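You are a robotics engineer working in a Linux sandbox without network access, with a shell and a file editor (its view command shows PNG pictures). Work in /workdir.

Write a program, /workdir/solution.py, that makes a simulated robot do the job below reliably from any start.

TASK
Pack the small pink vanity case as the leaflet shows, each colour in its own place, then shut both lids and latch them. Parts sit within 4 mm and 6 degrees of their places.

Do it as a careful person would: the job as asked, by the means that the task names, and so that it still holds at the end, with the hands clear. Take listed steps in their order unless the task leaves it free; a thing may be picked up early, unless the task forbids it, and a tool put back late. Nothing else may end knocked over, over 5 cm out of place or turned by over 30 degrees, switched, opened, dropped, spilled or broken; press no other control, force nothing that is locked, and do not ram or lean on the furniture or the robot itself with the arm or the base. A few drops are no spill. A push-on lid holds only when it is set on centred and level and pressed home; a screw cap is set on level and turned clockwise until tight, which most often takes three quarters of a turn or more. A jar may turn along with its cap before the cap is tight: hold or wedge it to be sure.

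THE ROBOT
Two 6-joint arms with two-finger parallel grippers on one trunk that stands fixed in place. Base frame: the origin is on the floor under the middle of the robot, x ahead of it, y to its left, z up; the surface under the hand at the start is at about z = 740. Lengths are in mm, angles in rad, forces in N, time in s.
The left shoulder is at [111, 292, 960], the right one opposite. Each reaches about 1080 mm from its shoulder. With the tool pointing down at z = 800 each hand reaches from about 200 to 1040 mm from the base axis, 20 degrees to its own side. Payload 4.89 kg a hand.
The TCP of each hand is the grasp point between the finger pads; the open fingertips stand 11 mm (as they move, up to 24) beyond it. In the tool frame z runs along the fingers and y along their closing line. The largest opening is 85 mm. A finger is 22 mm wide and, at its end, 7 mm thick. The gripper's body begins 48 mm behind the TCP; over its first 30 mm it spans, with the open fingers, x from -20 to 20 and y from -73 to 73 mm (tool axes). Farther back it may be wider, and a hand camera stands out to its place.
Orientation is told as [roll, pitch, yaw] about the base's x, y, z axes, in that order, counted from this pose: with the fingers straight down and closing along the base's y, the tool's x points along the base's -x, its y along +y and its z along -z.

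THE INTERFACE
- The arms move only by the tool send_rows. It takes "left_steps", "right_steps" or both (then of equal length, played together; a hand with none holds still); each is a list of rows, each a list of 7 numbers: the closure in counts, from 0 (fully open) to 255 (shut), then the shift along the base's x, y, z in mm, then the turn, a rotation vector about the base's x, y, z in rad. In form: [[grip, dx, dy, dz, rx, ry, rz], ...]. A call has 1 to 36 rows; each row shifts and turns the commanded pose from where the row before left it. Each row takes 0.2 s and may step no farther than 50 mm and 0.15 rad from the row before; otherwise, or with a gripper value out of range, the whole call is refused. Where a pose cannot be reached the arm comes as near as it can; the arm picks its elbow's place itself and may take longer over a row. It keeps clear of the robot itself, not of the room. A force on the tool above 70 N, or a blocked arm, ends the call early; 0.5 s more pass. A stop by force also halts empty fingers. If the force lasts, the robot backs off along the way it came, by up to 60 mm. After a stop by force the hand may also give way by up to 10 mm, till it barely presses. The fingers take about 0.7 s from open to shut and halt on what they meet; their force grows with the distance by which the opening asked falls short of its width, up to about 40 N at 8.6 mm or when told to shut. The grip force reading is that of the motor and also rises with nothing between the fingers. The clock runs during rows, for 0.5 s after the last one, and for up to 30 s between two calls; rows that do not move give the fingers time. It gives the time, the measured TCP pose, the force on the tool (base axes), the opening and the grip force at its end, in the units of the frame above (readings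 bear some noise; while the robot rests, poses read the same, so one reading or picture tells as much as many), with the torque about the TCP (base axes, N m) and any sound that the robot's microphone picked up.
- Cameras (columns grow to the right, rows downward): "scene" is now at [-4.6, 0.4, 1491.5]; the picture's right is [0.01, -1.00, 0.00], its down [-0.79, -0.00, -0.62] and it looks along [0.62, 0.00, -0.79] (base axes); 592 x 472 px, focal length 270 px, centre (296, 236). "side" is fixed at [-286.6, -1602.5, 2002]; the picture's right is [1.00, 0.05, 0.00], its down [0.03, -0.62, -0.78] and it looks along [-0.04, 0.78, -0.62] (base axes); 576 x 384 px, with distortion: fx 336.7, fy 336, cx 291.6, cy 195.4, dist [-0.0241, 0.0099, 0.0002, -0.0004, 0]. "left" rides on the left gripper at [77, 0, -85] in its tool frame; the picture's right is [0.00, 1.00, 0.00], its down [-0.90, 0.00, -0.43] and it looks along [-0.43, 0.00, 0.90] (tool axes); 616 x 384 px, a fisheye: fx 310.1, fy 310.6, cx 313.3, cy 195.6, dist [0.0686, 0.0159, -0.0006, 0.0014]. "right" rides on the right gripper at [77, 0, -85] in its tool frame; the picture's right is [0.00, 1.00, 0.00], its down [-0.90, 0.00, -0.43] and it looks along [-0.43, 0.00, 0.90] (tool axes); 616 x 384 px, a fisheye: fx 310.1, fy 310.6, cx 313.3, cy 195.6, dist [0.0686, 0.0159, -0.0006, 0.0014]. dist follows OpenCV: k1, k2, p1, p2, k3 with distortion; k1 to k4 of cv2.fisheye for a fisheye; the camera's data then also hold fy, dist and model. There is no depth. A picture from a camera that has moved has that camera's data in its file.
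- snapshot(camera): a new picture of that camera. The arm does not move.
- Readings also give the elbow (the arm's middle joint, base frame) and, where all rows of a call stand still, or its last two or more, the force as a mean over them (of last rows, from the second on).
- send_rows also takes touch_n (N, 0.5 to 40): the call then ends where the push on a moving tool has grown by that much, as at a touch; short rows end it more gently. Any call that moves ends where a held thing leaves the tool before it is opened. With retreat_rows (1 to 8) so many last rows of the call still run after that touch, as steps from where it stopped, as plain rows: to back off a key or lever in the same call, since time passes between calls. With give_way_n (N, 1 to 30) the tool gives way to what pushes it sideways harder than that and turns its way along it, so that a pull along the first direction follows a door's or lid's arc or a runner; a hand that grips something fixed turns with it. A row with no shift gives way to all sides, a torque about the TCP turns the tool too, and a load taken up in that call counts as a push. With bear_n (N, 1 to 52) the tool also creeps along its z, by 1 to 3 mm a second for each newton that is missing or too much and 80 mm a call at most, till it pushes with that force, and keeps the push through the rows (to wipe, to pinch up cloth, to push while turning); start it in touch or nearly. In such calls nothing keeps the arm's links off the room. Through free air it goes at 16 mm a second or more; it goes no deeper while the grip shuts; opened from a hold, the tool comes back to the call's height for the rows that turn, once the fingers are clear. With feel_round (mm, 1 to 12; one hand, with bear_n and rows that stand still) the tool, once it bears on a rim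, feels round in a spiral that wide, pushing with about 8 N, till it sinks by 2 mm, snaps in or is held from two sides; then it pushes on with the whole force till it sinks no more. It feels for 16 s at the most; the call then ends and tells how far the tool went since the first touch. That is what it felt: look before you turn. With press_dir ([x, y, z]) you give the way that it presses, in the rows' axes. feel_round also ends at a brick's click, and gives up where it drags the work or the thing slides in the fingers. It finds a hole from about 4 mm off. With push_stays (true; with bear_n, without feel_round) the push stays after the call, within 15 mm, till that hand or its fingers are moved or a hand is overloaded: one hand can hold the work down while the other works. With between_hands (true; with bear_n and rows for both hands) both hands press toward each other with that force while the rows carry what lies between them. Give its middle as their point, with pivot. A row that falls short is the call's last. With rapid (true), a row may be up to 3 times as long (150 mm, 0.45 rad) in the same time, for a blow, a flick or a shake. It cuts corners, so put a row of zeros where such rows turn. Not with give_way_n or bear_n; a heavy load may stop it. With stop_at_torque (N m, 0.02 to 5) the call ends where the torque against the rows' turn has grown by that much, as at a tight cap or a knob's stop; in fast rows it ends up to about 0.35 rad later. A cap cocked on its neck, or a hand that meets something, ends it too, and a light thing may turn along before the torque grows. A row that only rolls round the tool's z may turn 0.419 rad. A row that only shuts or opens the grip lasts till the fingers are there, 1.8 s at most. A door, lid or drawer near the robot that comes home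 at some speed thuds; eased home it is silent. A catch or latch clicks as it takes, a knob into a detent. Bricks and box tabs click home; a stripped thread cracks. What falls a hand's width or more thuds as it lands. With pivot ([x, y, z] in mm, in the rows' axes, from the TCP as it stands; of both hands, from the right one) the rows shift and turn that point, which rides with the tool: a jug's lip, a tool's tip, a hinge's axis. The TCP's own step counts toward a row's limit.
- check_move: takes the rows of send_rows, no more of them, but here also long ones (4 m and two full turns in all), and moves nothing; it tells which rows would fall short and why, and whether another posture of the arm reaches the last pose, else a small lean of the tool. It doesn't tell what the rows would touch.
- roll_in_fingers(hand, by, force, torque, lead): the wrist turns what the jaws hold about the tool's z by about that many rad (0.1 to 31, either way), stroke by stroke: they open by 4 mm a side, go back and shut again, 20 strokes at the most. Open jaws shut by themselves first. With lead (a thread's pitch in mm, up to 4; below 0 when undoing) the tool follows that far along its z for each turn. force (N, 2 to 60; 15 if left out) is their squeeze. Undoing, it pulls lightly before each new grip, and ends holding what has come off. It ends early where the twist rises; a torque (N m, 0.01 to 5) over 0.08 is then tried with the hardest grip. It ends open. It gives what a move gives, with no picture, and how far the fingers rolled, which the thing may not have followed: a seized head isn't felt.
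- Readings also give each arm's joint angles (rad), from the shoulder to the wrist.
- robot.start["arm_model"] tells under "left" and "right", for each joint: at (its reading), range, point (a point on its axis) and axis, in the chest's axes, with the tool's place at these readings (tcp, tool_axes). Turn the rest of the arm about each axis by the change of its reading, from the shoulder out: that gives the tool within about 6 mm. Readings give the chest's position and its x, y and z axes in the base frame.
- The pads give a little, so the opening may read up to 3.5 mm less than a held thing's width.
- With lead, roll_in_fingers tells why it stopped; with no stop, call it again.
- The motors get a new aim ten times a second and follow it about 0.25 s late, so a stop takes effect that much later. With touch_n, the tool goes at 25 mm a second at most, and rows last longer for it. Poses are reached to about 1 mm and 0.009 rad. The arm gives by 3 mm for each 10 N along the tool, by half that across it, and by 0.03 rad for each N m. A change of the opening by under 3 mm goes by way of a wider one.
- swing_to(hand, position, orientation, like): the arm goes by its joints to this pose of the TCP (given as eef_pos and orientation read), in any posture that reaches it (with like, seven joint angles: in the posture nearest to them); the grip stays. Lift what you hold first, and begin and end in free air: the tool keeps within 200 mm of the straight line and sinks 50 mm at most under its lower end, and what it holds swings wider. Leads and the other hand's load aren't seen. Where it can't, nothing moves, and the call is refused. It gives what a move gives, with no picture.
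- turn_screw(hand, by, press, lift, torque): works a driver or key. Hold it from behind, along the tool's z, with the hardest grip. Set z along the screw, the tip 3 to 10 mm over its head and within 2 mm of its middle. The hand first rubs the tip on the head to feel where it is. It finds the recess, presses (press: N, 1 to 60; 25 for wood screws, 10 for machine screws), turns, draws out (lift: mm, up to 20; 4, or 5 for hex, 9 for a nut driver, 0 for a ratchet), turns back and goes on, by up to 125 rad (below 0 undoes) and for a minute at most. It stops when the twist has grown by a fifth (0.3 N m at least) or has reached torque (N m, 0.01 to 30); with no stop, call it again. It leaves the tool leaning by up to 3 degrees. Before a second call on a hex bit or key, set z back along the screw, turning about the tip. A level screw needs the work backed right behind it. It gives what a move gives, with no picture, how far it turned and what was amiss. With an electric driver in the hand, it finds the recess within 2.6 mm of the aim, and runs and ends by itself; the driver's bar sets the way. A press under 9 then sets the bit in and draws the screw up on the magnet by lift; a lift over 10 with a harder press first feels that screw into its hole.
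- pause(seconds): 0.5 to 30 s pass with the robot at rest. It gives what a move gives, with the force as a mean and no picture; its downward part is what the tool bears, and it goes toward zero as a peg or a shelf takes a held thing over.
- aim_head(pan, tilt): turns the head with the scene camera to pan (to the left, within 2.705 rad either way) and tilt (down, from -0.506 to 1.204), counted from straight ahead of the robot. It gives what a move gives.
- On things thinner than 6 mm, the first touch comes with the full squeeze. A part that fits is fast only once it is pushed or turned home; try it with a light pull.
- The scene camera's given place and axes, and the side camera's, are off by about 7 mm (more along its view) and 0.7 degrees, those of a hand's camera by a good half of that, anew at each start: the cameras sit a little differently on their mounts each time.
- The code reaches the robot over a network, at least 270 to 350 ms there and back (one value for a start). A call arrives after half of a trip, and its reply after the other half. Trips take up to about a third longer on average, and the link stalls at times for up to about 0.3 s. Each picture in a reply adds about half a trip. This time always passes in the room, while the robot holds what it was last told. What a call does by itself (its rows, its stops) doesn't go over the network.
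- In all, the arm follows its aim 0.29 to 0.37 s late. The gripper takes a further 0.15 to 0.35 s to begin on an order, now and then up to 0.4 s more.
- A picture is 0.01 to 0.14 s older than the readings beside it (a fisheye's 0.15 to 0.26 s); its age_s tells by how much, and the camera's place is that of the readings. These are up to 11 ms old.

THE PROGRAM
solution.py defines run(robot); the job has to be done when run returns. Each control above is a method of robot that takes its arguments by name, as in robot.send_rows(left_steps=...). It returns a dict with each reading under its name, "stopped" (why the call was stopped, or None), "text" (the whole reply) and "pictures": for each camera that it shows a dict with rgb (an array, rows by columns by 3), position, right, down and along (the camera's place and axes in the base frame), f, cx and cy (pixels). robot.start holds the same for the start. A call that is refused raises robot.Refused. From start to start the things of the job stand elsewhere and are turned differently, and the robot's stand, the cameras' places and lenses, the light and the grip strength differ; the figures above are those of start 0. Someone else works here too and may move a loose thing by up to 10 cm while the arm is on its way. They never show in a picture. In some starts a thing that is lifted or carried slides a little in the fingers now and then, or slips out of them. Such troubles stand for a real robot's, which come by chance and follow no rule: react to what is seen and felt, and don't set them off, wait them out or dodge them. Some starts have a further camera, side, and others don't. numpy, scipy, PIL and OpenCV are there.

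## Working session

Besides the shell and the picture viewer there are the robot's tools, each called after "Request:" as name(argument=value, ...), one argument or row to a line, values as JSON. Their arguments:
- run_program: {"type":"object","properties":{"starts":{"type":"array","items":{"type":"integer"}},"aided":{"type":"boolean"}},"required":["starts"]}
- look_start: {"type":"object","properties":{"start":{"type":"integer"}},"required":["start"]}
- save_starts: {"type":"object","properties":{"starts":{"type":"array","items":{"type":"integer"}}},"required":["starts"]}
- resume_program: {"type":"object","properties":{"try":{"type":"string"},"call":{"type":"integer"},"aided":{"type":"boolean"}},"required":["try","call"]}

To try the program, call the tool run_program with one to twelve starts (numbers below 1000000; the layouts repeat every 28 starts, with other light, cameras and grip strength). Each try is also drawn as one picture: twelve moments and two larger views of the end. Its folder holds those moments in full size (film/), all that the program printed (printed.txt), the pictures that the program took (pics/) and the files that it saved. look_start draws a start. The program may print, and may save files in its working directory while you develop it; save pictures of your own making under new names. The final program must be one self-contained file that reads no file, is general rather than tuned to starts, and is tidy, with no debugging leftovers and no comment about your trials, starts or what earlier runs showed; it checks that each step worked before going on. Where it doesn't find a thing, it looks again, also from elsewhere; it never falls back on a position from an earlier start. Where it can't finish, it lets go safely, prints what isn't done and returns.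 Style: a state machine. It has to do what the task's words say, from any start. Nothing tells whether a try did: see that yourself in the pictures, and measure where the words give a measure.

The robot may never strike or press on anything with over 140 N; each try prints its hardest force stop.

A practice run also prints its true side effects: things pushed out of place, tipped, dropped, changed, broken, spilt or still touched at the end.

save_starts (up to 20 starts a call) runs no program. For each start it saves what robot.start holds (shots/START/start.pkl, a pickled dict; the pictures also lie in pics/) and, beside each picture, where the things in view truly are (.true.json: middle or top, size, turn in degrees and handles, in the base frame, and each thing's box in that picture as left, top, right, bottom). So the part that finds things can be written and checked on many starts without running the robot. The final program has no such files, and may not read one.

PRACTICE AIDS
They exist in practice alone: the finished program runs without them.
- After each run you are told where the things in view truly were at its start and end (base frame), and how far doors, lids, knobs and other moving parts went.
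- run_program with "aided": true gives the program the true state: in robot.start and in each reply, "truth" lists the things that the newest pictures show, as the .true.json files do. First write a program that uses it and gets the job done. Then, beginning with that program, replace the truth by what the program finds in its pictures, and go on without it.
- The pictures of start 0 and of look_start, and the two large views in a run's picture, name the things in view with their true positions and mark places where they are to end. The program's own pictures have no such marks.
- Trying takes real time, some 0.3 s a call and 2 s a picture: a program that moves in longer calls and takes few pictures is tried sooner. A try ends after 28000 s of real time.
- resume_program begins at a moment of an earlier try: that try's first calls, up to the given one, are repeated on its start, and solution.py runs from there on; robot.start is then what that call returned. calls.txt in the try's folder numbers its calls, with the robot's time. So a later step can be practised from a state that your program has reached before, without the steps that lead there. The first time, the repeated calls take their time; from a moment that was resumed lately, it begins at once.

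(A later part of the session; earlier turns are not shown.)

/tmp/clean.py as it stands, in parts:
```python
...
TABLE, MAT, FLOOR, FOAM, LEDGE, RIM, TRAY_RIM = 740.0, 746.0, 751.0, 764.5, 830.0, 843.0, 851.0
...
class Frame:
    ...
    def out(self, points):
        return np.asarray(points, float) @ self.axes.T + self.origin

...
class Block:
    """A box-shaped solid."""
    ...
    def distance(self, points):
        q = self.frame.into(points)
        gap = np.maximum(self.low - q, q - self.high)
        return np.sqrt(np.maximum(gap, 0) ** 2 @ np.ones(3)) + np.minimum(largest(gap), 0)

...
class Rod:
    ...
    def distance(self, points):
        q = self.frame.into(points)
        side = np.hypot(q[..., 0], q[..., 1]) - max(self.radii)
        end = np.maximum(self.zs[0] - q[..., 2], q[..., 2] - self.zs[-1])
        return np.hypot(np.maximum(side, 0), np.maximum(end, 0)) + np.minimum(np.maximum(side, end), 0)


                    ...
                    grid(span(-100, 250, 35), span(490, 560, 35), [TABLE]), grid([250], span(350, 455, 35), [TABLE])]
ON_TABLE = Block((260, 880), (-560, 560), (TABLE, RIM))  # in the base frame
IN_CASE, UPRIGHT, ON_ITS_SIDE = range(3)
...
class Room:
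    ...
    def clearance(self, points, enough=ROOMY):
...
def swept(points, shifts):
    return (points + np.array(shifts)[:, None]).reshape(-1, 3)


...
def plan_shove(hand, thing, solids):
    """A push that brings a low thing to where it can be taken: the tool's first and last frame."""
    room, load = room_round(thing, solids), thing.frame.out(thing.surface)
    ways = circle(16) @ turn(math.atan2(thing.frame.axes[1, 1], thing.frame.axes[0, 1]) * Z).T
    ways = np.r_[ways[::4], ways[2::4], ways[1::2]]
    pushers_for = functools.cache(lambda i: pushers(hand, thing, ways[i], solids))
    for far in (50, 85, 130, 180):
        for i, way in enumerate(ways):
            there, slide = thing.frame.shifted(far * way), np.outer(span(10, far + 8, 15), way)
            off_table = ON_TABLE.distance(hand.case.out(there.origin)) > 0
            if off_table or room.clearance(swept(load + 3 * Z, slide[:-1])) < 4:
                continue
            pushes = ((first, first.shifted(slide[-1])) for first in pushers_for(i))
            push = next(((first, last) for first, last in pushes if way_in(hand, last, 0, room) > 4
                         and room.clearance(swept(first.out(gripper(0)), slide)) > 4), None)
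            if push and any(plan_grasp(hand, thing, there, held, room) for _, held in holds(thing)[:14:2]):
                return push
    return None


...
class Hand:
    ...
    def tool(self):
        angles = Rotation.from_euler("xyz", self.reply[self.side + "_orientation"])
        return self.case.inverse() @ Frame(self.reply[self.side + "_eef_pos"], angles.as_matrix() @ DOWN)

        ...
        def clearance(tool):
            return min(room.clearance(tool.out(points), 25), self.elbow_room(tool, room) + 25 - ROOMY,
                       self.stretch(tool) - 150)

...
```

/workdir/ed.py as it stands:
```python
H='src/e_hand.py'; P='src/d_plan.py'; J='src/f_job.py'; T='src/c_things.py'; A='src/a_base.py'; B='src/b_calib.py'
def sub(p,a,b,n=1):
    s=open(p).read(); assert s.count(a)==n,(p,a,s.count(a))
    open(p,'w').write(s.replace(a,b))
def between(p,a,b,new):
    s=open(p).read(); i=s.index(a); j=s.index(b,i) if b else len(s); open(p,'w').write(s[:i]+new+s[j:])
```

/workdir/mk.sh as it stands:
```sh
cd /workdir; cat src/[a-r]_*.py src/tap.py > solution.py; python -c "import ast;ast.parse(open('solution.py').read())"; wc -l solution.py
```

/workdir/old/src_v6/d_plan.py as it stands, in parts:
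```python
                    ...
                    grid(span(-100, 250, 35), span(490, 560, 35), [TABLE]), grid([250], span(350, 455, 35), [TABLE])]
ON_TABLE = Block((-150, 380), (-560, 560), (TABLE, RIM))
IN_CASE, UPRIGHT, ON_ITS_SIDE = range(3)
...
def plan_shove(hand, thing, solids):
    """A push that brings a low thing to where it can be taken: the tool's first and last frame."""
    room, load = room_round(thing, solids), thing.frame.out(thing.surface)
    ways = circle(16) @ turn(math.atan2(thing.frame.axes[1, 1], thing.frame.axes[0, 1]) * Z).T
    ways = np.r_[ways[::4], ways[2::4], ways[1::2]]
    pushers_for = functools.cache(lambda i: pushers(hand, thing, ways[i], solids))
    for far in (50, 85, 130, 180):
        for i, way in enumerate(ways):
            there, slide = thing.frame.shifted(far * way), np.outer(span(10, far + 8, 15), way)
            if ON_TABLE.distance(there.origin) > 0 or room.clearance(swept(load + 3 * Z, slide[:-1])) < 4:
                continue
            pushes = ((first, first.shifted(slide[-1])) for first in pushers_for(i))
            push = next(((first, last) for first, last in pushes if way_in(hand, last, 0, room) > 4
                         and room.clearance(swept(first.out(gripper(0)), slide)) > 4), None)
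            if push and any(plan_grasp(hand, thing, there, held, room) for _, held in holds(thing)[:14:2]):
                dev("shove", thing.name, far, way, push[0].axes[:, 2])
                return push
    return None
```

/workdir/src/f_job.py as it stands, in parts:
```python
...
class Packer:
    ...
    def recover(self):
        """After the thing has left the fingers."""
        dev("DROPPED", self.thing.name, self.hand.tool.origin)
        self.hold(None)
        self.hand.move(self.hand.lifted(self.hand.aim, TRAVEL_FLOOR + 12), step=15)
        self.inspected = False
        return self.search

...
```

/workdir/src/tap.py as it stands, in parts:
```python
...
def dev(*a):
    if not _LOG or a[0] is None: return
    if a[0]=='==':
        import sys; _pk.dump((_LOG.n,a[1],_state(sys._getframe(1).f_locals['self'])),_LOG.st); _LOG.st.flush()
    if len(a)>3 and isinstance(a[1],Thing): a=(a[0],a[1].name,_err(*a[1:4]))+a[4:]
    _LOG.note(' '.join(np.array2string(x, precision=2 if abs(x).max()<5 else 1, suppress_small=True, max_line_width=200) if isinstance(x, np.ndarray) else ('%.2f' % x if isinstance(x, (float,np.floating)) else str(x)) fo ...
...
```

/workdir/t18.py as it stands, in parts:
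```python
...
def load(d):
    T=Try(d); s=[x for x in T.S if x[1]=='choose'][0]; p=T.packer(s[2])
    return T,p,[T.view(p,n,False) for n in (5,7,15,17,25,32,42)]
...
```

View /workdir/v/a.png

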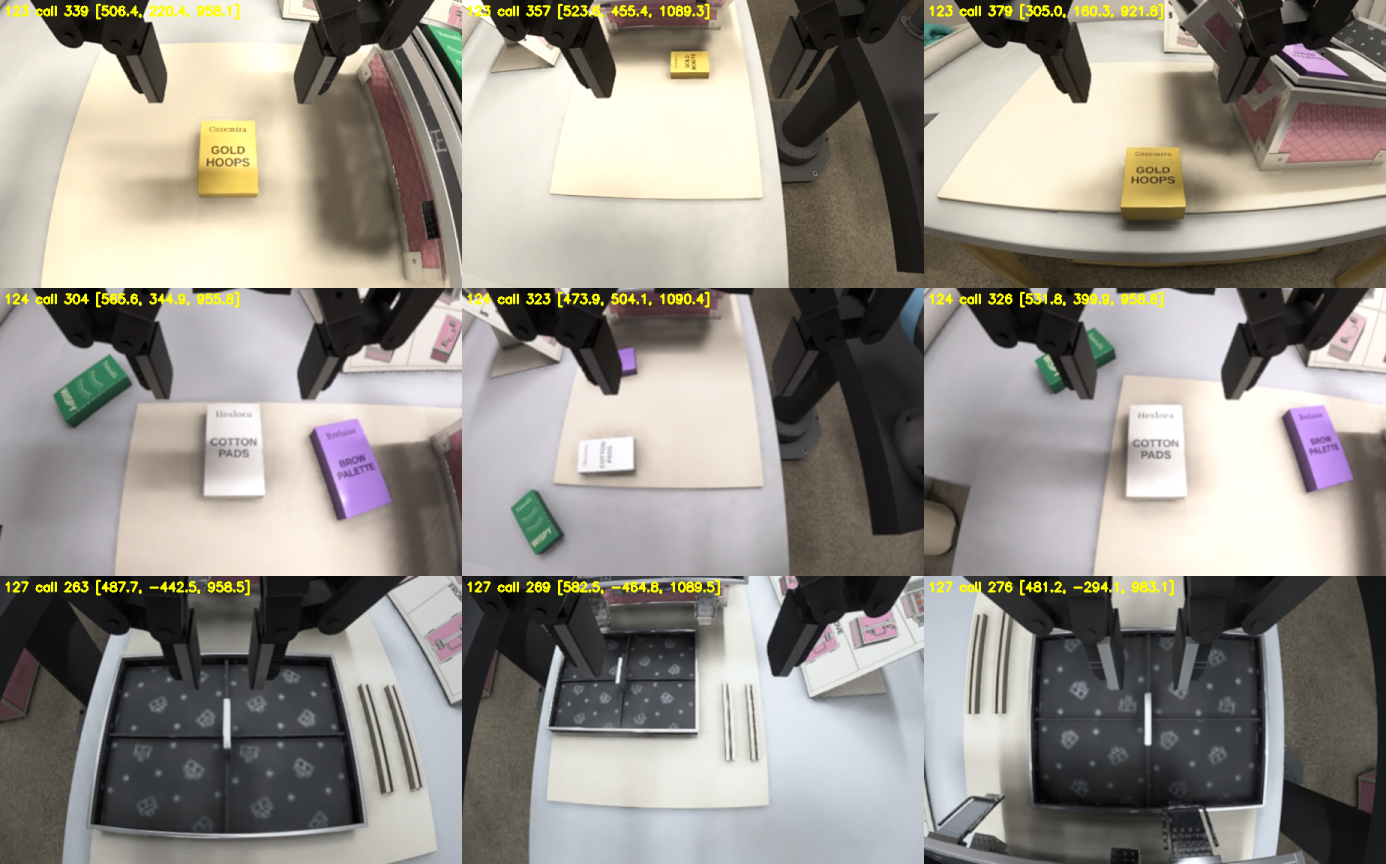

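```bash
cd /workdir && python - <<'EOF'
import glob,json,numpy as np,collections,cv2
D=collections.defaultdict(list); ims={}
for f in glob.glob('shots/*/pics/*scene.true.json'):
    d=json.load(open(f)); d=d if isinstance(d,list) else d.get('things',d)
    dv=[x['centre'] for x in d if 'divider' in x['name']]
    C=np.array([min(c[0] for c in dv)-113,dv[0][1]+322])
    P=np.array([x['centre'][:2] for x in d if x.get('centre') and x['centre'][2]<790])
    # table's front edge along the column through y = case + 200
    j=json.load(open(f.replace('.true',''))); im=cv2.imread(f.replace('.true.json','.png')).mean(2)
    xs=np.arange(C[0]-330,C[0]-195,2.); q=np.c_[xs,0*xs+C[1]-150,0*xs+740]-j['position']
    u=j['cx']+j['f']*(q@j['right'])/(q@j['along']); v=j['cy']+j['f']*(q@j['down'])/(q@j['along'])
    g=cv2.remap(im.astype(np.float32),u[None].astype(np.float32),v[None].astype(np.float32),1)[0]
    D[int(C[0])].append((int(P[:,0].min()),int(xs[np.argmax(g>0.6*g[-5:].mean())])))
for k in sorted(D): print('case x',k,'nearest thing',min(a for a,b in D[k]),'table edge',sorted(b for a,b in D[k]))
EOF
```

```text
case x 433 nearest thing 241 table edge [227, 227, 227]
case x 483 nearest thing 288 table edge [153, 153, 199, 259, 271, 271, 273, 277, 279, 279]
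case x 533 nearest thing 341 table edge [203, 203, 203, 327, 331]
case x 583 nearest thing 382 table edge [253, 253, 253, 371, 371, 377, 377]
case x 633 nearest thing 440 table edge [303, 423, 423]
```

```bash
cd /workdir && cat > tmp.py <<'EOF'
from ed import *
sub(P,'''ON_TABLE = Block((260, 880), (-560, 560), (TABLE, RIM))  # in the base frame''','''ON_TABLE = Block((-150, 380), (-560, 560), (TABLE, RIM))''')
sub(P,'''            off_table = ON_TABLE.distance(hand.case.out(there.origin)) > 0
            if off_table or room.clearance(swept(load + 3 * Z, slide[:-1])) < 4:
''','''            if ON_TABLE.distance(there.origin) > 0 or room.clearance(swept(load + 3 * Z, slide[:-1])) < 4:
''')
sub(J,'''        dev("DROPPED", self.thing.name, self.hand.tool.origin)
''','''        dev("DROPPED", self.thing.name, self.hand.tool.origin)
        print(f"The {self.thing.name} slipped out of the fingers and is looked for again.")
''')
EOF
PYTHONPATH=. python tmp.py && python fin.py /tmp/clean.py && sh mk.sh
```

```text
unused: []
undefined: set()
1720 lines
1820 solution.py
```

Request:
run_program(
  starts=[129,130,131,132,133,134,135,136,137,138,139,140],
)

```text
start 129: the program ran to its end; ended at 433 s after 194 calls; force stops 0; side effects: none; picture: runs/038_start129/film.png
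truly, at the start (base frame, mm): case divider middle [546.0, -367.0, 776.0], turned -90.0 degrees; case divider middle [584.0, -367.0, 776.0], turned -90.0 degrees; matte lip colour middle [482.0, 474.0, 776.0], turned -99.0 degrees; matte lip colour middle [387.0, 347.0, 782.0], turned 134.0 degrees; matte lip colour middle [309.0, 447.0, 751.0], turned 174.0 degrees; matte lip colour middle [646.0, 224.0, 751.0], turned -90.0 degrees; nail lacquer middle [246.0, 217.0, 776.0], turned 44.0 degrees; nail lacquer middle [421.0, 470.0, 776.0], turned 157.0 degrees; nail lacquer middle [399.0, 287.0, 782.0], turned 103.0 degrees; skin tint middle [633.0, 313.0, 776.0], turned -170.0 degrees; skin tint middle [290.0, 97.0, 782.0], turned 2.0 degrees; small lift-out tray middle [395.0, -404.0, 766.0], turned -98.0 degrees; wispy lash box middle [595.0, 431.0, 754.0], turned 38.0 degrees; cotton pad box middle [513.0, 322.0, 756.0], turned 103.0 degrees; brow palette middle [457.0, 197.0, 756.0], turned -173.0 degrees; hoop earring box middle [365.0, 174.0, 756.0], turned 75.0 degrees
truly, at the end (base frame, mm): case divider middle [473.0, -46.0, 781.0], turned 90.0 degrees; case divider middle [394.0, -46.0, 781.0], turned 90.0 degrees; matte lip colour middle [514.0, 17.0, 787.0], turned -39.0 degrees; matte lip colour middle [514.0, -25.0, 787.0], turned 119.0 degrees; matte lip colour middle [515.0, -66.0, 787.0], turned 161.0 degrees; matte lip colour middle [304.0, 371.0, 757.0], turned -180.0 degrees; nail lacquer middle [246.0, 217.0, 776.0], turned 44.0 degrees; nail lacquer middle [421.0, 470.0, 776.0], turned 157.0 degrees; nail lacquer middle [399.0, 287.0, 782.0], turned 103.0 degrees; skin tint middle [633.0, 313.0, 776.0], turned -170.0 degrees; skin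 tint middle [290.0, 97.0, 782.0], turned 2.0 degrees; small lift-out tray middle [395.0, -404.0, 766.0], turned -98.0 degrees; wispy lash box middle [595.0, 431.0, 754.0], turned 38.0 degrees; cotton pad box middle [513.0, 322.0, 756.0], turned 103.0 degrees; brow palette middle [457.0, 197.0, 756.0], turned -173.0 degrees; hoop earring box middle [365.0, 174.0, 756.0], turned 75.0 degrees
Not done: orange lip colour, teal nail lacquer, yellow nail lacquer, blue nail lacquer, cream skin tint, brown skin tint, tray, green box, lemon box, lilac box, white box, left lid, right lid, back latch, front latch

start 130: the program ran to its end; ended at 937 s after 407 calls; force stops 0; side effects: none; picture: runs/038_start130/film.png
truly, at the start (base frame, mm): case divider middle [696.0, -367.0, 776.0], turned -90.0 degrees; case divider middle [734.0, -367.0, 776.0], turned -90.0 degrees; matte lip colour middle [402.0, 301.0, 776.0], turned -106.0 degrees; matte lip colour middle [436.0, 89.0, 782.0], turned 148.0 degrees; matte lip colour middle [597.0, 289.0, 782.0], turned -88.0 degrees; matte lip colour middle [665.0, 192.0, 782.0], turned 99.0 degrees; nail lacquer middle [398.0, 234.0, 776.0], turned 156.0 degrees; nail lacquer middle [617.0, 469.0, 776.0], turned 48.0 degrees; nail lacquer middle [588.0, 160.0, 782.0], turned 13.0 degrees; skin tint middle [545.0, 469.0, 776.0], turned 48.0 degrees; skin tint middle [455.0, 314.0, 782.0], turned 70.0 degrees; small lift-out tray middle [513.0, -391.0, 766.0], turned 23.0 degrees; wispy lash box middle [753.0, 418.0, 755.0], turned 175.0 degrees; cotton pad box middle [693.0, 296.0, 756.0], turned -90.0 degrees; brow palette middle [848.0, 254.0, 750.0], turned -100.0 degrees; hoop earring box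 middle [534.0, 286.0, 756.0], turned -82.0 degrees
truly, at the end (base frame, mm): case divider middle [623.0, -45.0, 781.0], turned 90.0 degrees; case divider middle [543.0, -46.0, 781.0], turned 90.0 degrees; matte lip colour middle [665.0, 18.0, 787.0], turned -16.0 degrees; matte lip colour middle [664.0, -23.0, 787.0], turned 148.0 degrees; nail lacquer middle [583.0, 12.0, 787.0], turned -100.0 degrees; nail lacquer middle [583.0, -44.0, 787.0], turned 39.0 degrees; skin tint middle [502.0, -4.0, 787.0], turned 33.0 degrees; skin tint middle [502.0, -85.0, 787.0], turned 71.0 degrees; small lift-out tray middle [583.0, -46.0, 849.0], turned 90.0 degrees; wispy lash box middle [641.0, -2.0, 842.0], turned 90.0 degrees; cotton pad box middle [525.0, -87.0, 842.0], turned -90.0 degrees; brow palette middle [526.0, -2.0, 842.0], turned -90.0 degrees; hoop earring box middle [640.0, -86.0, 842.0], turned -90.0 degrees; vanity case handle lid middle [583.0, -101.0, 871.0], turned to -0.0 degrees (shut 0.0, open 135.0); vanity case plain lid middle [583.0, 13.0, 870.0], turned to -0.0 degrees (shut 0.0, open 135.0); vanity case front latch middle [508.0, -41.0, 887.0], turned to 0.0 degrees (shut 0.0, open 120.0)
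truly, parts that move: vanity case plain lid turns from 0 (shut) to 135 (open) degrees: 135 at the start, -0 to 135 on the way, -0 at the end; vanity case handle lid turns from 0 (shut) to 135 (open) degrees: 135 at the start, -0 to 135 on the way, -0 at the end; vanity case front latch turns from 0 (shut) to 120 (open) degrees: 120 at the start, -0 to 120 on the way, 0 at the end; vanity case rear latch turns from 0 (shut) to 120 (open) degrees: 120 at the start, -0 to 120 on the way, -0 at the end
The white box slipped out of the fingers and is looked for again.
The case is packed, shut and latched.

start 131: the program ran to its end; ended at 1078 s after 453 calls; force stops 0; side effects: none; picture: runs/038_start131/film.png
truly, at the start (base frame, mm): case divider middle [596.0, -417.0, 776.0], turned -90.0 degrees; case divider middle [634.0, -417.0, 776.0], turned -90.0 degrees; matte lip colour middle [295.0, 222.0, 776.0], turned 38.0 degrees; matte lip colour middle [579.0, 291.0, 782.0], turned -134.0 degrees; matte lip colour middle [315.0, -78.0, 782.0], turned 160.0 degrees; matte lip colour middle [336.0, 399.0, 751.0], turned 180.0 degrees; nail lacquer middle [417.0, 402.0, 776.0], turned -105.0 degrees; nail lacquer middle [765.0, 342.0, 776.0], turned 130.0 degrees; nail lacquer middle [719.0, 298.0, 754.0], turned -82.0 degrees; skin tint middle [325.0, 47.0, 782.0], turned -51.0 degrees; skin tint middle [465.0, 264.0, 782.0], turned -174.0 degrees; small lift-out tray middle [432.0, -508.0, 766.0], turned 86.0 degrees; wispy lash box middle [549.0, 381.0, 754.0], turned 42.0 degrees; cotton pad box middle [712.0, 203.0, 750.0], turned -170.0 degrees; brow palette middle [593.0, 169.0, 756.0], turned -90.0 degrees; hoop earring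 box middle [405.0, 180.0, 756.0], turned 90.0 degrees
truly, at the end (base frame, mm): case divider middle [523.0, -95.0, 781.0], turned 90.0 degrees; case divider middle [443.0, -96.0, 781.0], turned 90.0 degrees; matte lip colour middle [564.0, -74.0, 787.0], turned -121.0 degrees; matte lip colour middle [563.0, -116.0, 787.0], turned 175.0 degrees; nail lacquer middle [484.0, -39.0, 787.0], turned -30.0 degrees; nail lacquer middle [483.0, -95.0, 787.0], turned 134.0 degrees; skin tint middle [402.0, -55.0, 787.0], turned 129.0 degrees; skin tint middle [404.0, -135.0, 787.0], turned 105.0 degrees; small lift-out tray middle [483.0, -95.0, 849.0], turned -90.0 degrees; wispy lash box middle [541.0, -53.0, 842.0], turned 90.0 degrees; cotton pad box middle [426.0, -138.0, 842.0], turned -90.0 degrees; brow palette middle [425.0, -53.0, 842.0], turned -90.0 degrees; hoop earring box middle [540.0, -139.0, 842.0], turned 90.0 degrees; vanity case plain lid middle [483.0, -37.0, 870.0], turned to -0.0 degrees (shut 0.0, open 135.0); vanity case handle lid middle [483.0, -151.0, 871.0], turned to -0.0 degrees (shut 0.0, open 135.0); vanity case front latch middle [408.0, -91.0, 887.0], turned to -0.0 degrees (shut 0.0, open 120.0)
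truly, parts that move: vanity case plain lid turns from 0 (shut) to 135 (open) degrees: -0 at the start, -0 to -0 on the way, -0 at the end; vanity case handle lid turns from 0 (shut) to 135 (open) degrees: -0 at the start, -0 to -0 on the way, -0 at the end; vanity case front latch turns from 0 (shut) to 120 (open) degrees: -0 at the start, -0 to -0 on the way, -0 at the end
The brown skin tint slipped out of the fingers and is looked for again.
The case is packed, shut and latched.

start 132: the program ran to its end; ended at 938 s after 393 calls; force stops 0; side effects: none; picture: runs/038_start132/film.png
truly, at the start (base frame, mm): case divider middle [746.0, -367.0, 776.0], turned -90.0 degrees; case divider middle [784.0, -367.0, 776.0], turned -90.0 degrees; matte lip colour middle [450.0, 281.0, 776.0], turned -153.0 degrees; matte lip colour middle [673.0, 473.0, 776.0], turned -166.0 degrees; matte lip colour middle [740.0, 195.0, 782.0], turned 157.0 degrees; matte lip colour middle [616.0, 309.0, 782.0], turned -148.0 degrees; nail lacquer middle [791.0, 66.0, 782.0], turned 29.0 degrees; nail lacquer middle [881.0, 298.0, 776.0], turned 68.0 degrees; nail lacquer middle [553.0, 196.0, 782.0], turned 34.0 degrees; skin tint middle [554.0, 497.0, 776.0], turned -25.0 degrees; skin tint middle [671.0, 375.0, 782.0], turned -130.0 degrees; small lift-out tray middle [593.0, -413.0, 766.0], turned -7.0 degrees; wispy lash box middle [486.0, 375.0, 756.0], turned -151.0 degrees; cotton pad box middle [800.0, 272.0, 756.0], turned -169.0 degrees; brow palette middle [653.0, 206.0, 756.0], turned 50.0 degrees; hoop earring box middle [479.0, 109.0, 756.0], turned 180.0 degrees
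truly, at the end (base frame, mm): case divider middle [673.0, -44.0, 781.0], turned 90.0 degrees; case divider middle [592.0, -44.0, 781.0], turned 90.0 degrees; matte lip colour middle [714.0, 19.0, 787.0], turned -62.0 degrees; matte lip colour middle [714.0, -65.0, 787.0], turned -144.0 degrees; matte lip colour middle [713.0, -109.0, 787.0], turned 122.0 degrees; nail lacquer middle [633.0, 12.0, 787.0], turned 119.0 degrees; nail lacquer middle [633.0, -45.0, 787.0], turned 69.0 degrees; nail lacquer middle [632.0, -102.0, 787.0], turned 19.0 degrees; skin tint middle [553.0, -5.0, 787.0], turned -55.0 degrees; skin tint middle [552.0, -85.0, 787.0], turned -145.0 degrees; small lift-out tray middle [633.0, -44.0, 849.0], turned 90.0 degrees; wispy lash box middle [690.0, -2.0, 842.0], turned -90.0 degrees; cotton pad box middle [575.0, -86.0, 842.0], turned -90.0 degrees; brow palette middle [577.0, -2.0, 842.0], turned 90.0 degrees; hoop earring box middle [690.0, -87.0, 842.0], turned -90.0 degrees; vanity case plain lid middle [633.0, 13.0, 870.0], turned to -0.0 degrees (shut 0.0, open 135.0)
truly, parts that move: vanity case plain lid turns from 0 (shut) to 135 (open) degrees: -0 at the start, -0 to -0 on the way, -0 at the end
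The case is packed, shut and latched.

start 133: the program ran to its end; ended at 669 s after 286 calls; force stops 0; side effects: none; picture: runs/038_start133/film.png
truly, at the start (base frame, mm): case divider middle [646.0, -467.0, 776.0], turned -90.0 degrees; case divider middle [684.0, -467.0, 776.0], turned -90.0 degrees; matte lip colour middle [433.0, 303.0, 782.0], turned 28.0 degrees; matte lip colour middle [472.0, 346.0, 776.0], turned -176.0 degrees; matte lip colour middle [433.0, 129.0, 782.0], turned -88.0 degrees; matte lip colour middle [372.0, -50.0, 782.0], turned 48.0 degrees; nail lacquer middle [778.0, 343.0, 776.0], turned 65.0 degrees; nail lacquer middle [496.0, 409.0, 776.0], turned -139.0 degrees; nail lacquer middle [488.0, 197.0, 782.0], turned 129.0 degrees; skin tint middle [359.0, 350.0, 776.0], turned -147.0 degrees; skin tint middle [579.0, 258.0, 782.0], turned -94.0 degrees; small lift-out tray middle [516.0, -450.0, 766.0], turned -176.0 degrees; wispy lash box middle [521.0, 95.0, 756.0], turned -92.0 degrees; cotton pad box middle [643.0, 196.0, 756.0], turned -90.0 degrees; brow palette middle [643.0, 119.0, 756.0], turned -90.0 degrees; hoop earring box middle [809.0, 175.0, 750.0], turned -55.0 degrees
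truly, at the end (base frame, mm): case divider middle [573.0, -144.0, 781.0], turned 90.0 degrees; case divider middle [493.0, -144.0, 781.0], turned 90.0 degrees; matte lip colour middle [613.0, -82.0, 787.0], turned 119.0 degrees; matte lip colour middle [615.0, -123.0, 787.0], turned 169.0 degrees; matte lip colour middle [615.0, -165.0, 787.0], turned -74.0 degrees; matte lip colour middle [613.0, -207.0, 787.0], turned -42.0 degrees; nail lacquer middle [532.0, -88.0, 787.0], turned 155.0 degrees; nail lacquer middle [533.0, -145.0, 787.0], turned -154.0 degrees; nail lacquer middle [533.0, -202.0, 787.0], turned 54.0 degrees; skin tint middle [453.0, -106.0, 787.0], turned -178.0 degrees; skin tint middle [451.0, -186.0, 787.0], turned -94.0 degrees; small lift-out tray middle [503.0, -389.0, 766.0], turned -176.0 degrees; wispy lash box middle [521.0, 95.0, 756.0], turned -92.0 degrees; cotton pad box middle [643.0, 196.0, 756.0], turned -90.0 degrees; brow palette middle [643.0, 119.0, 756.0], turned -90.0 degrees; hoop earring box middle [809.0, 175.0, 750.0], turned -55.0 degrees
Not done: tray, green box, lemon box, lilac box, white box, left lid, right lid, back latch, front latch

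start 134: the program ran to its end; ended at 922 s after 403 calls; force stops 0; side effects: none; picture: runs/038_start134/film.png
truly, at the start (base frame, mm): case divider middle [696.0, -267.0, 776.0], turned -90.0 degrees; case divider middle [734.0, -267.0, 776.0], turned -90.0 degrees; matte lip colour middle [415.0, 122.0, 782.0], turned 3.0 degrees; matte lip colour middle [452.0, 296.0, 782.0], turned -91.0 degrees; matte lip colour middle [621.0, 445.0, 782.0], turned -100.0 degrees; matte lip colour middle [503.0, 592.0, 776.0], turned -131.0 degrees; nail lacquer middle [800.0, 367.0, 776.0], turned 170.0 degrees; nail lacquer middle [382.0, 179.0, 776.0], turned -119.0 degrees; nail lacquer middle [432.0, 440.0, 782.0], turned 103.0 degrees; skin tint middle [453.0, 368.0, 782.0], turned 29.0 degrees; skin tint middle [439.0, 568.0, 776.0], turned 30.0 degrees; small lift-out tray middle [541.0, -316.0, 766.0], turned 162.0 degrees; wispy lash box middle [738.0, 502.0, 756.0], turned -121.0 degrees; cotton pad box middle [693.0, 396.0, 756.0], turned -90.0 degrees; brow palette middle [683.0, 285.0, 756.0], turned 15.0 degrees; hoop earring box middle [569.0, 290.0, 756.0], turned 95.0 degrees
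truly, at the end (base frame, mm): matte lip colour middle [664.0, 118.0, 787.0], turned 93.0 degrees; matte lip colour middle [664.0, 75.0, 787.0], turned -47.0 degrees; matte lip colour middle [664.0, 34.0, 787.0], turned -115.0 degrees; matte lip colour middle [665.0, -9.0, 787.0], turned 109.0 degrees; nail lacquer middle [584.0, 112.0, 787.0], turned -100.0 degrees; nail lacquer middle [583.0, 54.0, 787.0], turned -104.0 degrees; skin tint middle [503.0, 95.0, 787.0], turned 14.0 degrees; skin tint middle [502.0, 16.0, 787.0], turned -15.0 degrees; small lift-out tray middle [582.0, 55.0, 849.0], turned -90.0 degrees; wispy lash box middle [640.0, 97.0, 842.0], turned -90.0 degrees; cotton pad box middle [525.0, 12.0, 842.0], turned -90.0 degrees; brow palette middle [525.0, 98.0, 842.0], turned 90.0 degrees; hoop earring box middle [641.0, 13.0, 842.0], turned 90.0 degrees; vanity case plain lid middle [583.0, 113.0, 870.0], turned to -0.0 degrees (shut 0.0, open 135.0); vanity case handle lid middle [583.0, -1.0, 871.0], turned to -0.0 degrees (shut 0.0, open 135.0); vanity case front latch middle [508.0, 59.0, 887.0], turned to -0.0 degrees (shut 0.0, open 120.0)
truly, parts that move: vanity case plain lid turns from 0 (shut) to 135 (open) degrees: -0 at the start, -0 to -0 on the way, -0 at the end; vanity case handle lid turns from 0 (shut) to 135 (open) degrees: -0 at the start, -0 to -0 on the way, -0 at the end; vanity case front latch turns from 0 (shut) to 120 (open) degrees: -0 at the start, -0 to -0 on the way, -0 at the end
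The case is packed, shut and latched.

start 135: the program ran to its end; ended at 961 s after 402 calls; force stops 0; side effects: none; picture: runs/038_start135/film.png
truly, at the start (base frame, mm): case divider middle [546.0, -367.0, 776.0], turned -90.0 degrees; case divider middle [584.0, -367.0, 776.0], turned -90.0 degrees; matte lip colour middle [319.0, 468.0, 776.0], turned 136.0 degrees; matte lip colour middle [353.0, 185.0, 782.0], turned 2.0 degrees; matte lip colour middle [473.0, 364.0, 782.0], turned 175.0 degrees; matte lip colour middle [549.0, 352.0, 782.0], turned -131.0 degrees; nail lacquer middle [460.0, 458.0, 776.0], turned -39.0 degrees; nail lacquer middle [268.0, 152.0, 782.0], turned -59.0 degrees; nail lacquer middle [585.0, 151.0, 782.0], turned 148.0 degrees; skin tint middle [573.0, 445.0, 776.0], turned -176.0 degrees; skin tint middle [392.0, 474.0, 776.0], turned -64.0 degrees; small lift-out tray middle [381.0, -446.0, 766.0], turned -76.0 degrees; wispy lash box middle [647.0, 319.0, 753.0], turned 91.0 degrees; cotton pad box middle [543.0, 296.0, 756.0], turned -90.0 degrees; brow palette middle [543.0, 219.0, 756.0], turned -90.0 degrees; hoop earring box middle [426.0, 258.0, 756.0], turned 126.0 degrees
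truly, at the end (base frame, mm): case divider middle [473.0, -43.0, 781.0], turned 90.0 degrees; case divider middle [393.0, -44.0, 781.0], turned 90.0 degrees; matte lip colour middle [513.0, 20.0, 787.0], turned -28.0 degrees; matte lip colour middle [514.0, -22.0, 787.0], turned 48.0 degrees; matte lip colour middle [513.0, -65.0, 787.0], turned 161.0 degrees; matte lip colour middle [513.0, -107.0, 787.0], turned 124.0 degrees; nail lacquer middle [433.0, 13.0, 787.0], turned 21.0 degrees; nail lacquer middle [433.0, -43.0, 787.0], turned -88.0 degrees; nail lacquer middle [432.0, -99.0, 787.0], turned -137.0 degrees; skin tint middle [351.0, -3.0, 787.0], turned 169.0 degrees; skin tint middle [352.0, -84.0, 787.0], turned -93.0 degrees; small lift-out tray middle [434.0, -43.0, 849.0], turned 90.0 degrees; wispy lash box middle [492.0, 0.0, 842.0], turned 90.0 degrees; cotton pad box middle [376.0, -85.0, 842.0], turned -90.0 degrees; brow palette middle [376.0, -1.0, 842.0], turned -90.0 degrees; hoop earring box middle [491.0, -86.0, 842.0], turned 91.0 degrees
The case is packed, shut and latched.

start 136: the program ran to its end; ended at 916 s after 375 calls; force stops 0; side effects: none; picture: runs/038_start136/film.png
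truly, at the start (base frame, mm): case divider middle [746.0, -367.0, 776.0], turned -90.0 degrees; case divider middle [784.0, -367.0, 776.0], turned -90.0 degrees; matte lip colour middle [452.0, 294.0, 776.0], turned 40.0 degrees; matte lip colour middle [446.0, 204.0, 776.0], turned 124.0 degrees; matte lip colour middle [444.0, 11.0, 776.0], turned 175.0 degrees; matte lip colour middle [512.0, 483.0, 776.0], turned 20.0 degrees; nail lacquer middle [836.0, 218.0, 776.0], turned 177.0 degrees; nail lacquer middle [646.0, 446.0, 776.0], turned -84.0 degrees; nail lacquer middle [730.0, 162.0, 782.0], turned 75.0 degrees; skin tint middle [553.0, 475.0, 758.0], turned -13.0 degrees; skin tint middle [801.0, 365.0, 782.0], turned -140.0 degrees; small lift-out tray middle [582.0, -454.0, 766.0], turned -92.0 degrees; wispy lash box middle [756.0, 471.0, 750.0], turned 11.0 degrees; cotton pad box middle [743.0, 296.0, 756.0], turned -90.0 degrees; brow palette middle [483.0, 117.0, 756.0], turned 176.0 degrees; hoop earring box middle [600.0, 195.0, 756.0], turned -124.0 degrees
truly, at the end (base frame, mm): case divider middle [673.0, -45.0, 781.0], turned 90.0 degrees; case divider middle [593.0, -45.0, 781.0], turned 90.0 degrees; matte lip colour middle [715.0, 18.0, 787.0], turned 130.0 degrees; matte lip colour middle [714.0, -24.0, 787.0], turned 139.0 degrees; matte lip colour middle [714.0, -66.0, 787.0], turned -155.0 degrees; matte lip colour middle [714.0, -107.0, 787.0], turned -100.0 degrees; nail lacquer middle [633.0, 11.0, 787.0], turned -93.0 degrees; nail lacquer middle [634.0, -44.0, 787.0], turned -100.0 degrees; nail lacquer middle [633.0, -101.0, 787.0], turned 90.0 degrees; skin tint middle [553.0, -4.0, 787.0], turned -16.0 degrees; skin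 tint middle [552.0, -85.0, 787.0], turned -138.0 degrees; small lift-out tray middle [633.0, -44.0, 849.0], turned 90.0 degrees; wispy lash box middle [690.0, -2.0, 842.0], turned -90.0 degrees; cotton pad box middle [576.0, -87.0, 842.0], turned -89.0 degrees; brow palette middle [576.0, -2.0, 842.0], turned -90.0 degrees; hoop earring box middle [690.0, -86.0, 842.0], turned -90.0 degrees
The case is packed, shut and latched.

start 137: the program ran to its end; ended at 1031 s after 439 calls; force stops 0; side effects: none; picture: runs/038_start137/film.png
truly, at the start (base frame, mm): case divider middle [596.0, -267.0, 776.0], turned -90.0 degrees; case divider middle [634.0, -267.0, 776.0], turned -90.0 degrees; matte lip colour middle [296.0, 305.0, 776.0], turned 99.0 degrees; matte lip colour middle [322.0, 565.0, 776.0], turned 63.0 degrees; matte lip colour middle [331.0, 92.0, 782.0], turned 88.0 degrees; matte lip colour middle [520.0, 574.0, 776.0], turned -125.0 degrees; nail lacquer middle [405.0, 496.0, 782.0], turned 2.0 degrees; nail lacquer middle [337.0, 215.0, 782.0], turned -62.0 degrees; nail lacquer middle [642.0, 263.0, 782.0], turned -134.0 degrees; skin tint middle [445.0, 558.0, 776.0], turned 128.0 degrees; skin tint middle [631.0, 321.0, 782.0], turned 92.0 degrees; small lift-out tray middle [434.0, -360.0, 766.0], turned 117.0 degrees; wispy lash box middle [617.0, 518.0, 755.0], turned 174.0 degrees; cotton pad box middle [544.0, 450.0, 756.0], turned 1.0 degrees; brow palette middle [638.0, 393.0, 756.0], turned -88.0 degrees; hoop earring box middle [483.0, 321.0, 756.0], turned -90.0 degrees
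truly, at the end (base frame, mm): case divider middle [523.0, 55.0, 781.0], turned -90.0 degrees; case divider middle [443.0, 55.0, 781.0], turned -90.0 degrees; matte lip colour middle [564.0, 119.0, 787.0], turned -51.0 degrees; matte lip colour middle [564.0, 77.0, 787.0], turned 4.0 degrees; matte lip colour middle [564.0, -8.0, 787.0], turned 115.0 degrees; nail lacquer middle [484.0, 111.0, 787.0], turned 71.0 degrees; nail lacquer middle [483.0, 56.0, 787.0], turned -77.0 degrees; nail lacquer middle [483.0, -1.0, 787.0], turned -60.0 degrees; skin tint middle [403.0, 96.0, 787.0], turned 83.0 degrees; skin tint middle [402.0, 15.0, 787.0], turned 77.0 degrees; small lift-out tray middle [484.0, 55.0, 849.0], turned -90.0 degrees; wispy lash box middle [541.0, 99.0, 842.0], turned 91.0 degrees; cotton pad box middle [427.0, 13.0, 842.0], turned -90.0 degrees; brow palette middle [425.0, 98.0, 842.0], turned -90.0 degrees; hoop earring box middle [541.0, 14.0, 842.0], turned -90.0 degrees; vanity case handle lid middle [483.0, -1.0, 871.0], turned to -0.0 degrees (shut 0.0, open 135.0)
truly, parts that move: vanity case handle lid turns from 0 (shut) to 135 (open) degrees: -0 at the start, -0 to -0 on the way, -0 at the end
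The case is packed, shut and latched.

start 138: the program ran to its end; ended at 966 s after 417 calls; force stops 0; side effects: none; picture: runs/038_start138/film.png
truly, at the start (base frame, mm): case divider middle [596.0, -367.0, 776.0], turned -90.0 degrees; case divider middle [634.0, -367.0, 776.0], turned -90.0 degrees; matte lip colour middle [506.0, 479.0, 776.0], turned -100.0 degrees; matte lip colour middle [354.0, 226.0, 782.0], turned 18.0 degrees; matte lip colour middle [384.0, 171.0, 782.0], turned -62.0 degrees; matte lip colour middle [406.0, 444.0, 776.0], turned 139.0 degrees; nail lacquer middle [321.0, 470.0, 776.0], turned -15.0 degrees; nail lacquer middle [476.0, 232.0, 782.0], turned 95.0 degrees; nail lacquer middle [710.0, 272.0, 776.0], turned -25.0 degrees; skin tint middle [635.0, 103.0, 782.0], turned 175.0 degrees; skin tint middle [327.0, 116.0, 782.0], turned 44.0 degrees; small lift-out tray middle [451.0, -408.0, 766.0], turned -178.0 degrees; wispy lash box middle [719.0, 407.0, 750.0], turned -135.0 degrees; cotton pad box middle [593.0, 296.0, 756.0], turned -90.0 degrees; brow palette middle [580.0, 178.0, 756.0], turned 90.0 degrees; hoop earring box middle [489.0, 379.0, 756.0], turned -19.0 degrees
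truly, at the end (base frame, mm): case divider middle [523.0, -45.0, 781.0], turned 90.0 degrees; case divider middle [443.0, -46.0, 781.0], turned 90.0 degrees; matte lip colour middle [565.0, 18.0, 787.0], turned -40.0 degrees; matte lip colour middle [565.0, -25.0, 787.0], turned 48.0 degrees; matte lip colour middle [563.0, -67.0, 787.0], turned 13.0 degrees; matte lip colour middle [565.0, -107.0, 787.0], turned 19.0 degrees; nail lacquer middle [484.0, 11.0, 787.0], turned -105.0 degrees; nail lacquer middle [484.0, -101.0, 787.0], turned -114.0 degrees; skin tint middle [403.0, -84.0, 787.0], turned -121.0 degrees; small lift-out tray middle [484.0, -46.0, 849.0], turned -90.0 degrees; wispy lash box middle [542.0, -4.0, 842.0], turned -90.0 degrees; cotton pad box middle [425.0, -88.0, 842.0], turned -90.0 degrees; brow palette middle [424.0, -2.0, 842.0], turned 90.0 degrees; hoop earring box middle [541.0, -88.0, 842.0], turned -90.0 degrees; vanity case handle lid middle [483.0, -101.0, 871.0], turned to -0.0 degrees (shut 0.0, open 135.0); vanity case plain lid middle [483.0, 13.0, 870.0], turned to -0.0 degrees (shut 0.0, open 135.0)
truly, parts that move: vanity case plain lid turns from 0 (shut) to 135 (open) degrees: 135 at the start, -0 to 135 on the way, -0 at the end; vanity case handle lid turns from 0 (shut) to 135 (open) degrees: 135 at the start, -0 to 135 on the way, -0 at the end; vanity case rear latch turns from 0 (shut) to 120 (open) degrees: 120 at the start, -0 to 120 on the way, -0 at the end; vanity case front latch turns from 0 (shut) to 120 (open) degrees: 120 at the start, -0 to 120 on the way, -0 at the end
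The case is packed, shut and latched.

start 139: the program ran to its end; ended at 991 s after 424 calls; force stops 0; side effects: none; picture: runs/038_start139/film.png
truly, at the start (base frame, mm): case divider middle [596.0, -367.0, 776.0], turned -90.0 degrees; case divider middle [634.0, -367.0, 776.0], turned -90.0 degrees; matte lip colour middle [559.0, 234.0, 782.0], turned 150.0 degrees; matte lip colour middle [472.0, 228.0, 782.0], turned -125.0 degrees; matte lip colour middle [292.0, 158.0, 776.0], turned 142.0 degrees; matte lip colour middle [407.0, 234.0, 782.0], turned -27.0 degrees; nail lacquer middle [628.0, 98.0, 782.0], turned 109.0 degrees; nail lacquer middle [386.0, 494.0, 776.0], turned -23.0 degrees; nail lacquer middle [298.0, 262.0, 776.0], turned 59.0 degrees; skin tint middle [449.0, 476.0, 776.0], turned -61.0 degrees; skin tint middle [628.0, 199.0, 782.0], turned 151.0 degrees; small lift-out tray middle [427.0, -434.0, 766.0], turned -63.0 degrees; wispy lash box middle [588.0, 458.0, 750.0], turned -171.0 degrees; cotton pad box middle [558.0, 312.0, 756.0], turned -46.0 degrees; brow palette middle [735.0, 315.0, 750.0], turned 24.0 degrees; hoop earring box middle [437.0, 363.0, 756.0], turned 165.0 degrees
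truly, at the end (base frame, mm): case divider middle [523.0, -45.0, 781.0], turned 90.0 degrees; case divider middle [443.0, -45.0, 781.0], turned 90.0 degrees; matte lip colour middle [563.0, -66.0, 787.0], turned 172.0 degrees; nail lacquer middle [484.0, -46.0, 787.0], turned -50.0 degrees; nail lacquer middle [483.0, -102.0, 787.0], turned -32.0 degrees; skin tint middle [403.0, -5.0, 787.0], turned -91.0 degrees; small lift-out tray middle [483.0, -44.0, 849.0], turned 90.0 degrees; wispy lash box middle [540.0, -3.0, 842.0], turned 90.0 degrees; cotton pad box middle [425.0, -87.0, 842.0], turned -89.0 degrees; brow palette middle [424.0, -2.0, 842.0], turned 90.0 degrees; hoop earring box middle [540.0, -88.0, 842.0], turned 90.0 degrees; vanity case plain lid middle [483.0, 13.0, 870.0], turned to -0.0 degrees (shut 0.0, open 135.0); vanity case handle lid middle [483.0, -101.0, 871.0], turned to -0.0 degrees (shut 0.0, open 135.0); vanity case front latch middle [408.0, -41.0, 887.0], turned to -0.0 degrees (shut 0.0, open 120.0); vanity case rear latch middle [558.0, -41.0, 887.0], turned to -0.0 degrees (shut 0.0, open 120.0); small vanity case middle [483.0, -45.0, 794.0], turned -90.0 degrees
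truly, parts that move: vanity case plain lid turns from 0 (shut) to 135 (open) degrees: 135 at the start, -0 to 135 on the way, -0 at the end; vanity case handle lid turns from 0 (shut) to 135 (open) degrees: 135 at the start, -0 to 135 on the way, -0 at the end; vanity case rear latch turns from 0 (shut) to 120 (open) degrees: 120 at the start, -0 to 120 on the way, -0 at the end; vanity case front latch turns from 0 (shut) to 120 (open) degrees: 120 at the start, -0 to 120 on the way, -0 at the end
The tray slipped out of the fingers and is looked for again.
The case is packed, shut and latched.

start 140: the program ran to its end; ended at 923 s after 382 calls; force stops 0; side effects: none; picture: runs/038_start140/film.png
truly, at the start (base frame, mm): case divider middle [646.0, -367.0, 776.0], turned -90.0 degrees; case divider middle [684.0, -367.0, 776.0], turned -90.0 degrees; matte lip colour middle [565.0, 168.0, 782.0], turned -179.0 degrees; matte lip colour middle [520.0, 482.0, 776.0], turned 51.0 degrees; matte lip colour middle [585.0, 230.0, 782.0], turned -17.0 degrees; matte lip colour middle [619.0, 164.0, 782.0], turned 158.0 degrees; nail lacquer middle [365.0, 138.0, 782.0], turned 94.0 degrees; nail lacquer middle [438.0, 164.0, 782.0], turned -16.0 degrees; nail lacquer middle [633.0, 353.0, 782.0], turned -172.0 degrees; skin tint middle [465.0, 287.0, 782.0], turned -5.0 degrees; skin tint middle [496.0, 460.0, 758.0], turned 179.0 degrees; small lift-out tray middle [508.0, -386.0, 766.0], turned 89.0 degrees; wispy lash box middle [827.0, 234.0, 750.0], turned -156.0 degrees; cotton pad box middle [715.0, 236.0, 755.0], turned 83.0 degrees; brow palette middle [421.0, 481.0, 750.0], turned -82.0 degrees; hoop earring box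 middle [637.0, 434.0, 754.0], turned -153.0 degrees
truly, at the end (base frame, mm): case divider middle [573.0, -44.0, 781.0], turned 90.0 degrees; case divider middle [493.0, -44.0, 781.0], turned 90.0 degrees; matte lip colour middle [613.0, -24.0, 787.0], turned 21.0 degrees; nail lacquer middle [532.0, 13.0, 787.0], turned -160.0 degrees; nail lacquer middle [533.0, -44.0, 787.0], turned 44.0 degrees; nail lacquer middle [532.0, -102.0, 787.0], turned 101.0 degrees; skin tint middle [451.0, -5.0, 787.0], turned -5.0 degrees; skin tint middle [452.0, -84.0, 787.0], turned -146.0 degrees; small lift-out tray middle [533.0, -44.0, 849.0], turned 90.0 degrees; wispy lash box middle [590.0, -1.0, 842.0], turned -91.0 degrees; cotton pad box middle [475.0, -86.0, 842.0], turned 90.0 degrees; brow palette middle [475.0, -1.0, 842.0], turned -90.0 degrees; hoop earring box middle [591.0, -87.0, 842.0], turned -90.0 degrees; vanity case plain lid middle [533.0, 13.0, 870.0], turned to -0.0 degrees (shut 0.0, open 135.0); vanity case handle lid middle [533.0, -101.0, 871.0], turned to -0.0 degrees (shut 0.0, open 135.0); vanity case front latch middle [458.0, -40.0, 887.0], turned to -0.0 degrees (shut 0.0, open 120.0)
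truly, parts that move: vanity case handle lid turns from 0 (shut) to 135 (open) degrees: 135 at the start, -0 to 135 on the way, -0 at the end; vanity case plain lid turns from 0 (shut) to 135 (open) degrees: 135 at the start, -0 to 135 on the way, -0 at the end; vanity case front latch turns from 0 (shut) to 120 (open) degrees: 120 at the start, -0 to 120 on the way, -0 at the end; vanity case rear latch turns from 0 (shut) to 120 (open) degrees: 120 at the start, -0 to 120 on the way, -0 at the end
The case is packed, shut and latched.
```

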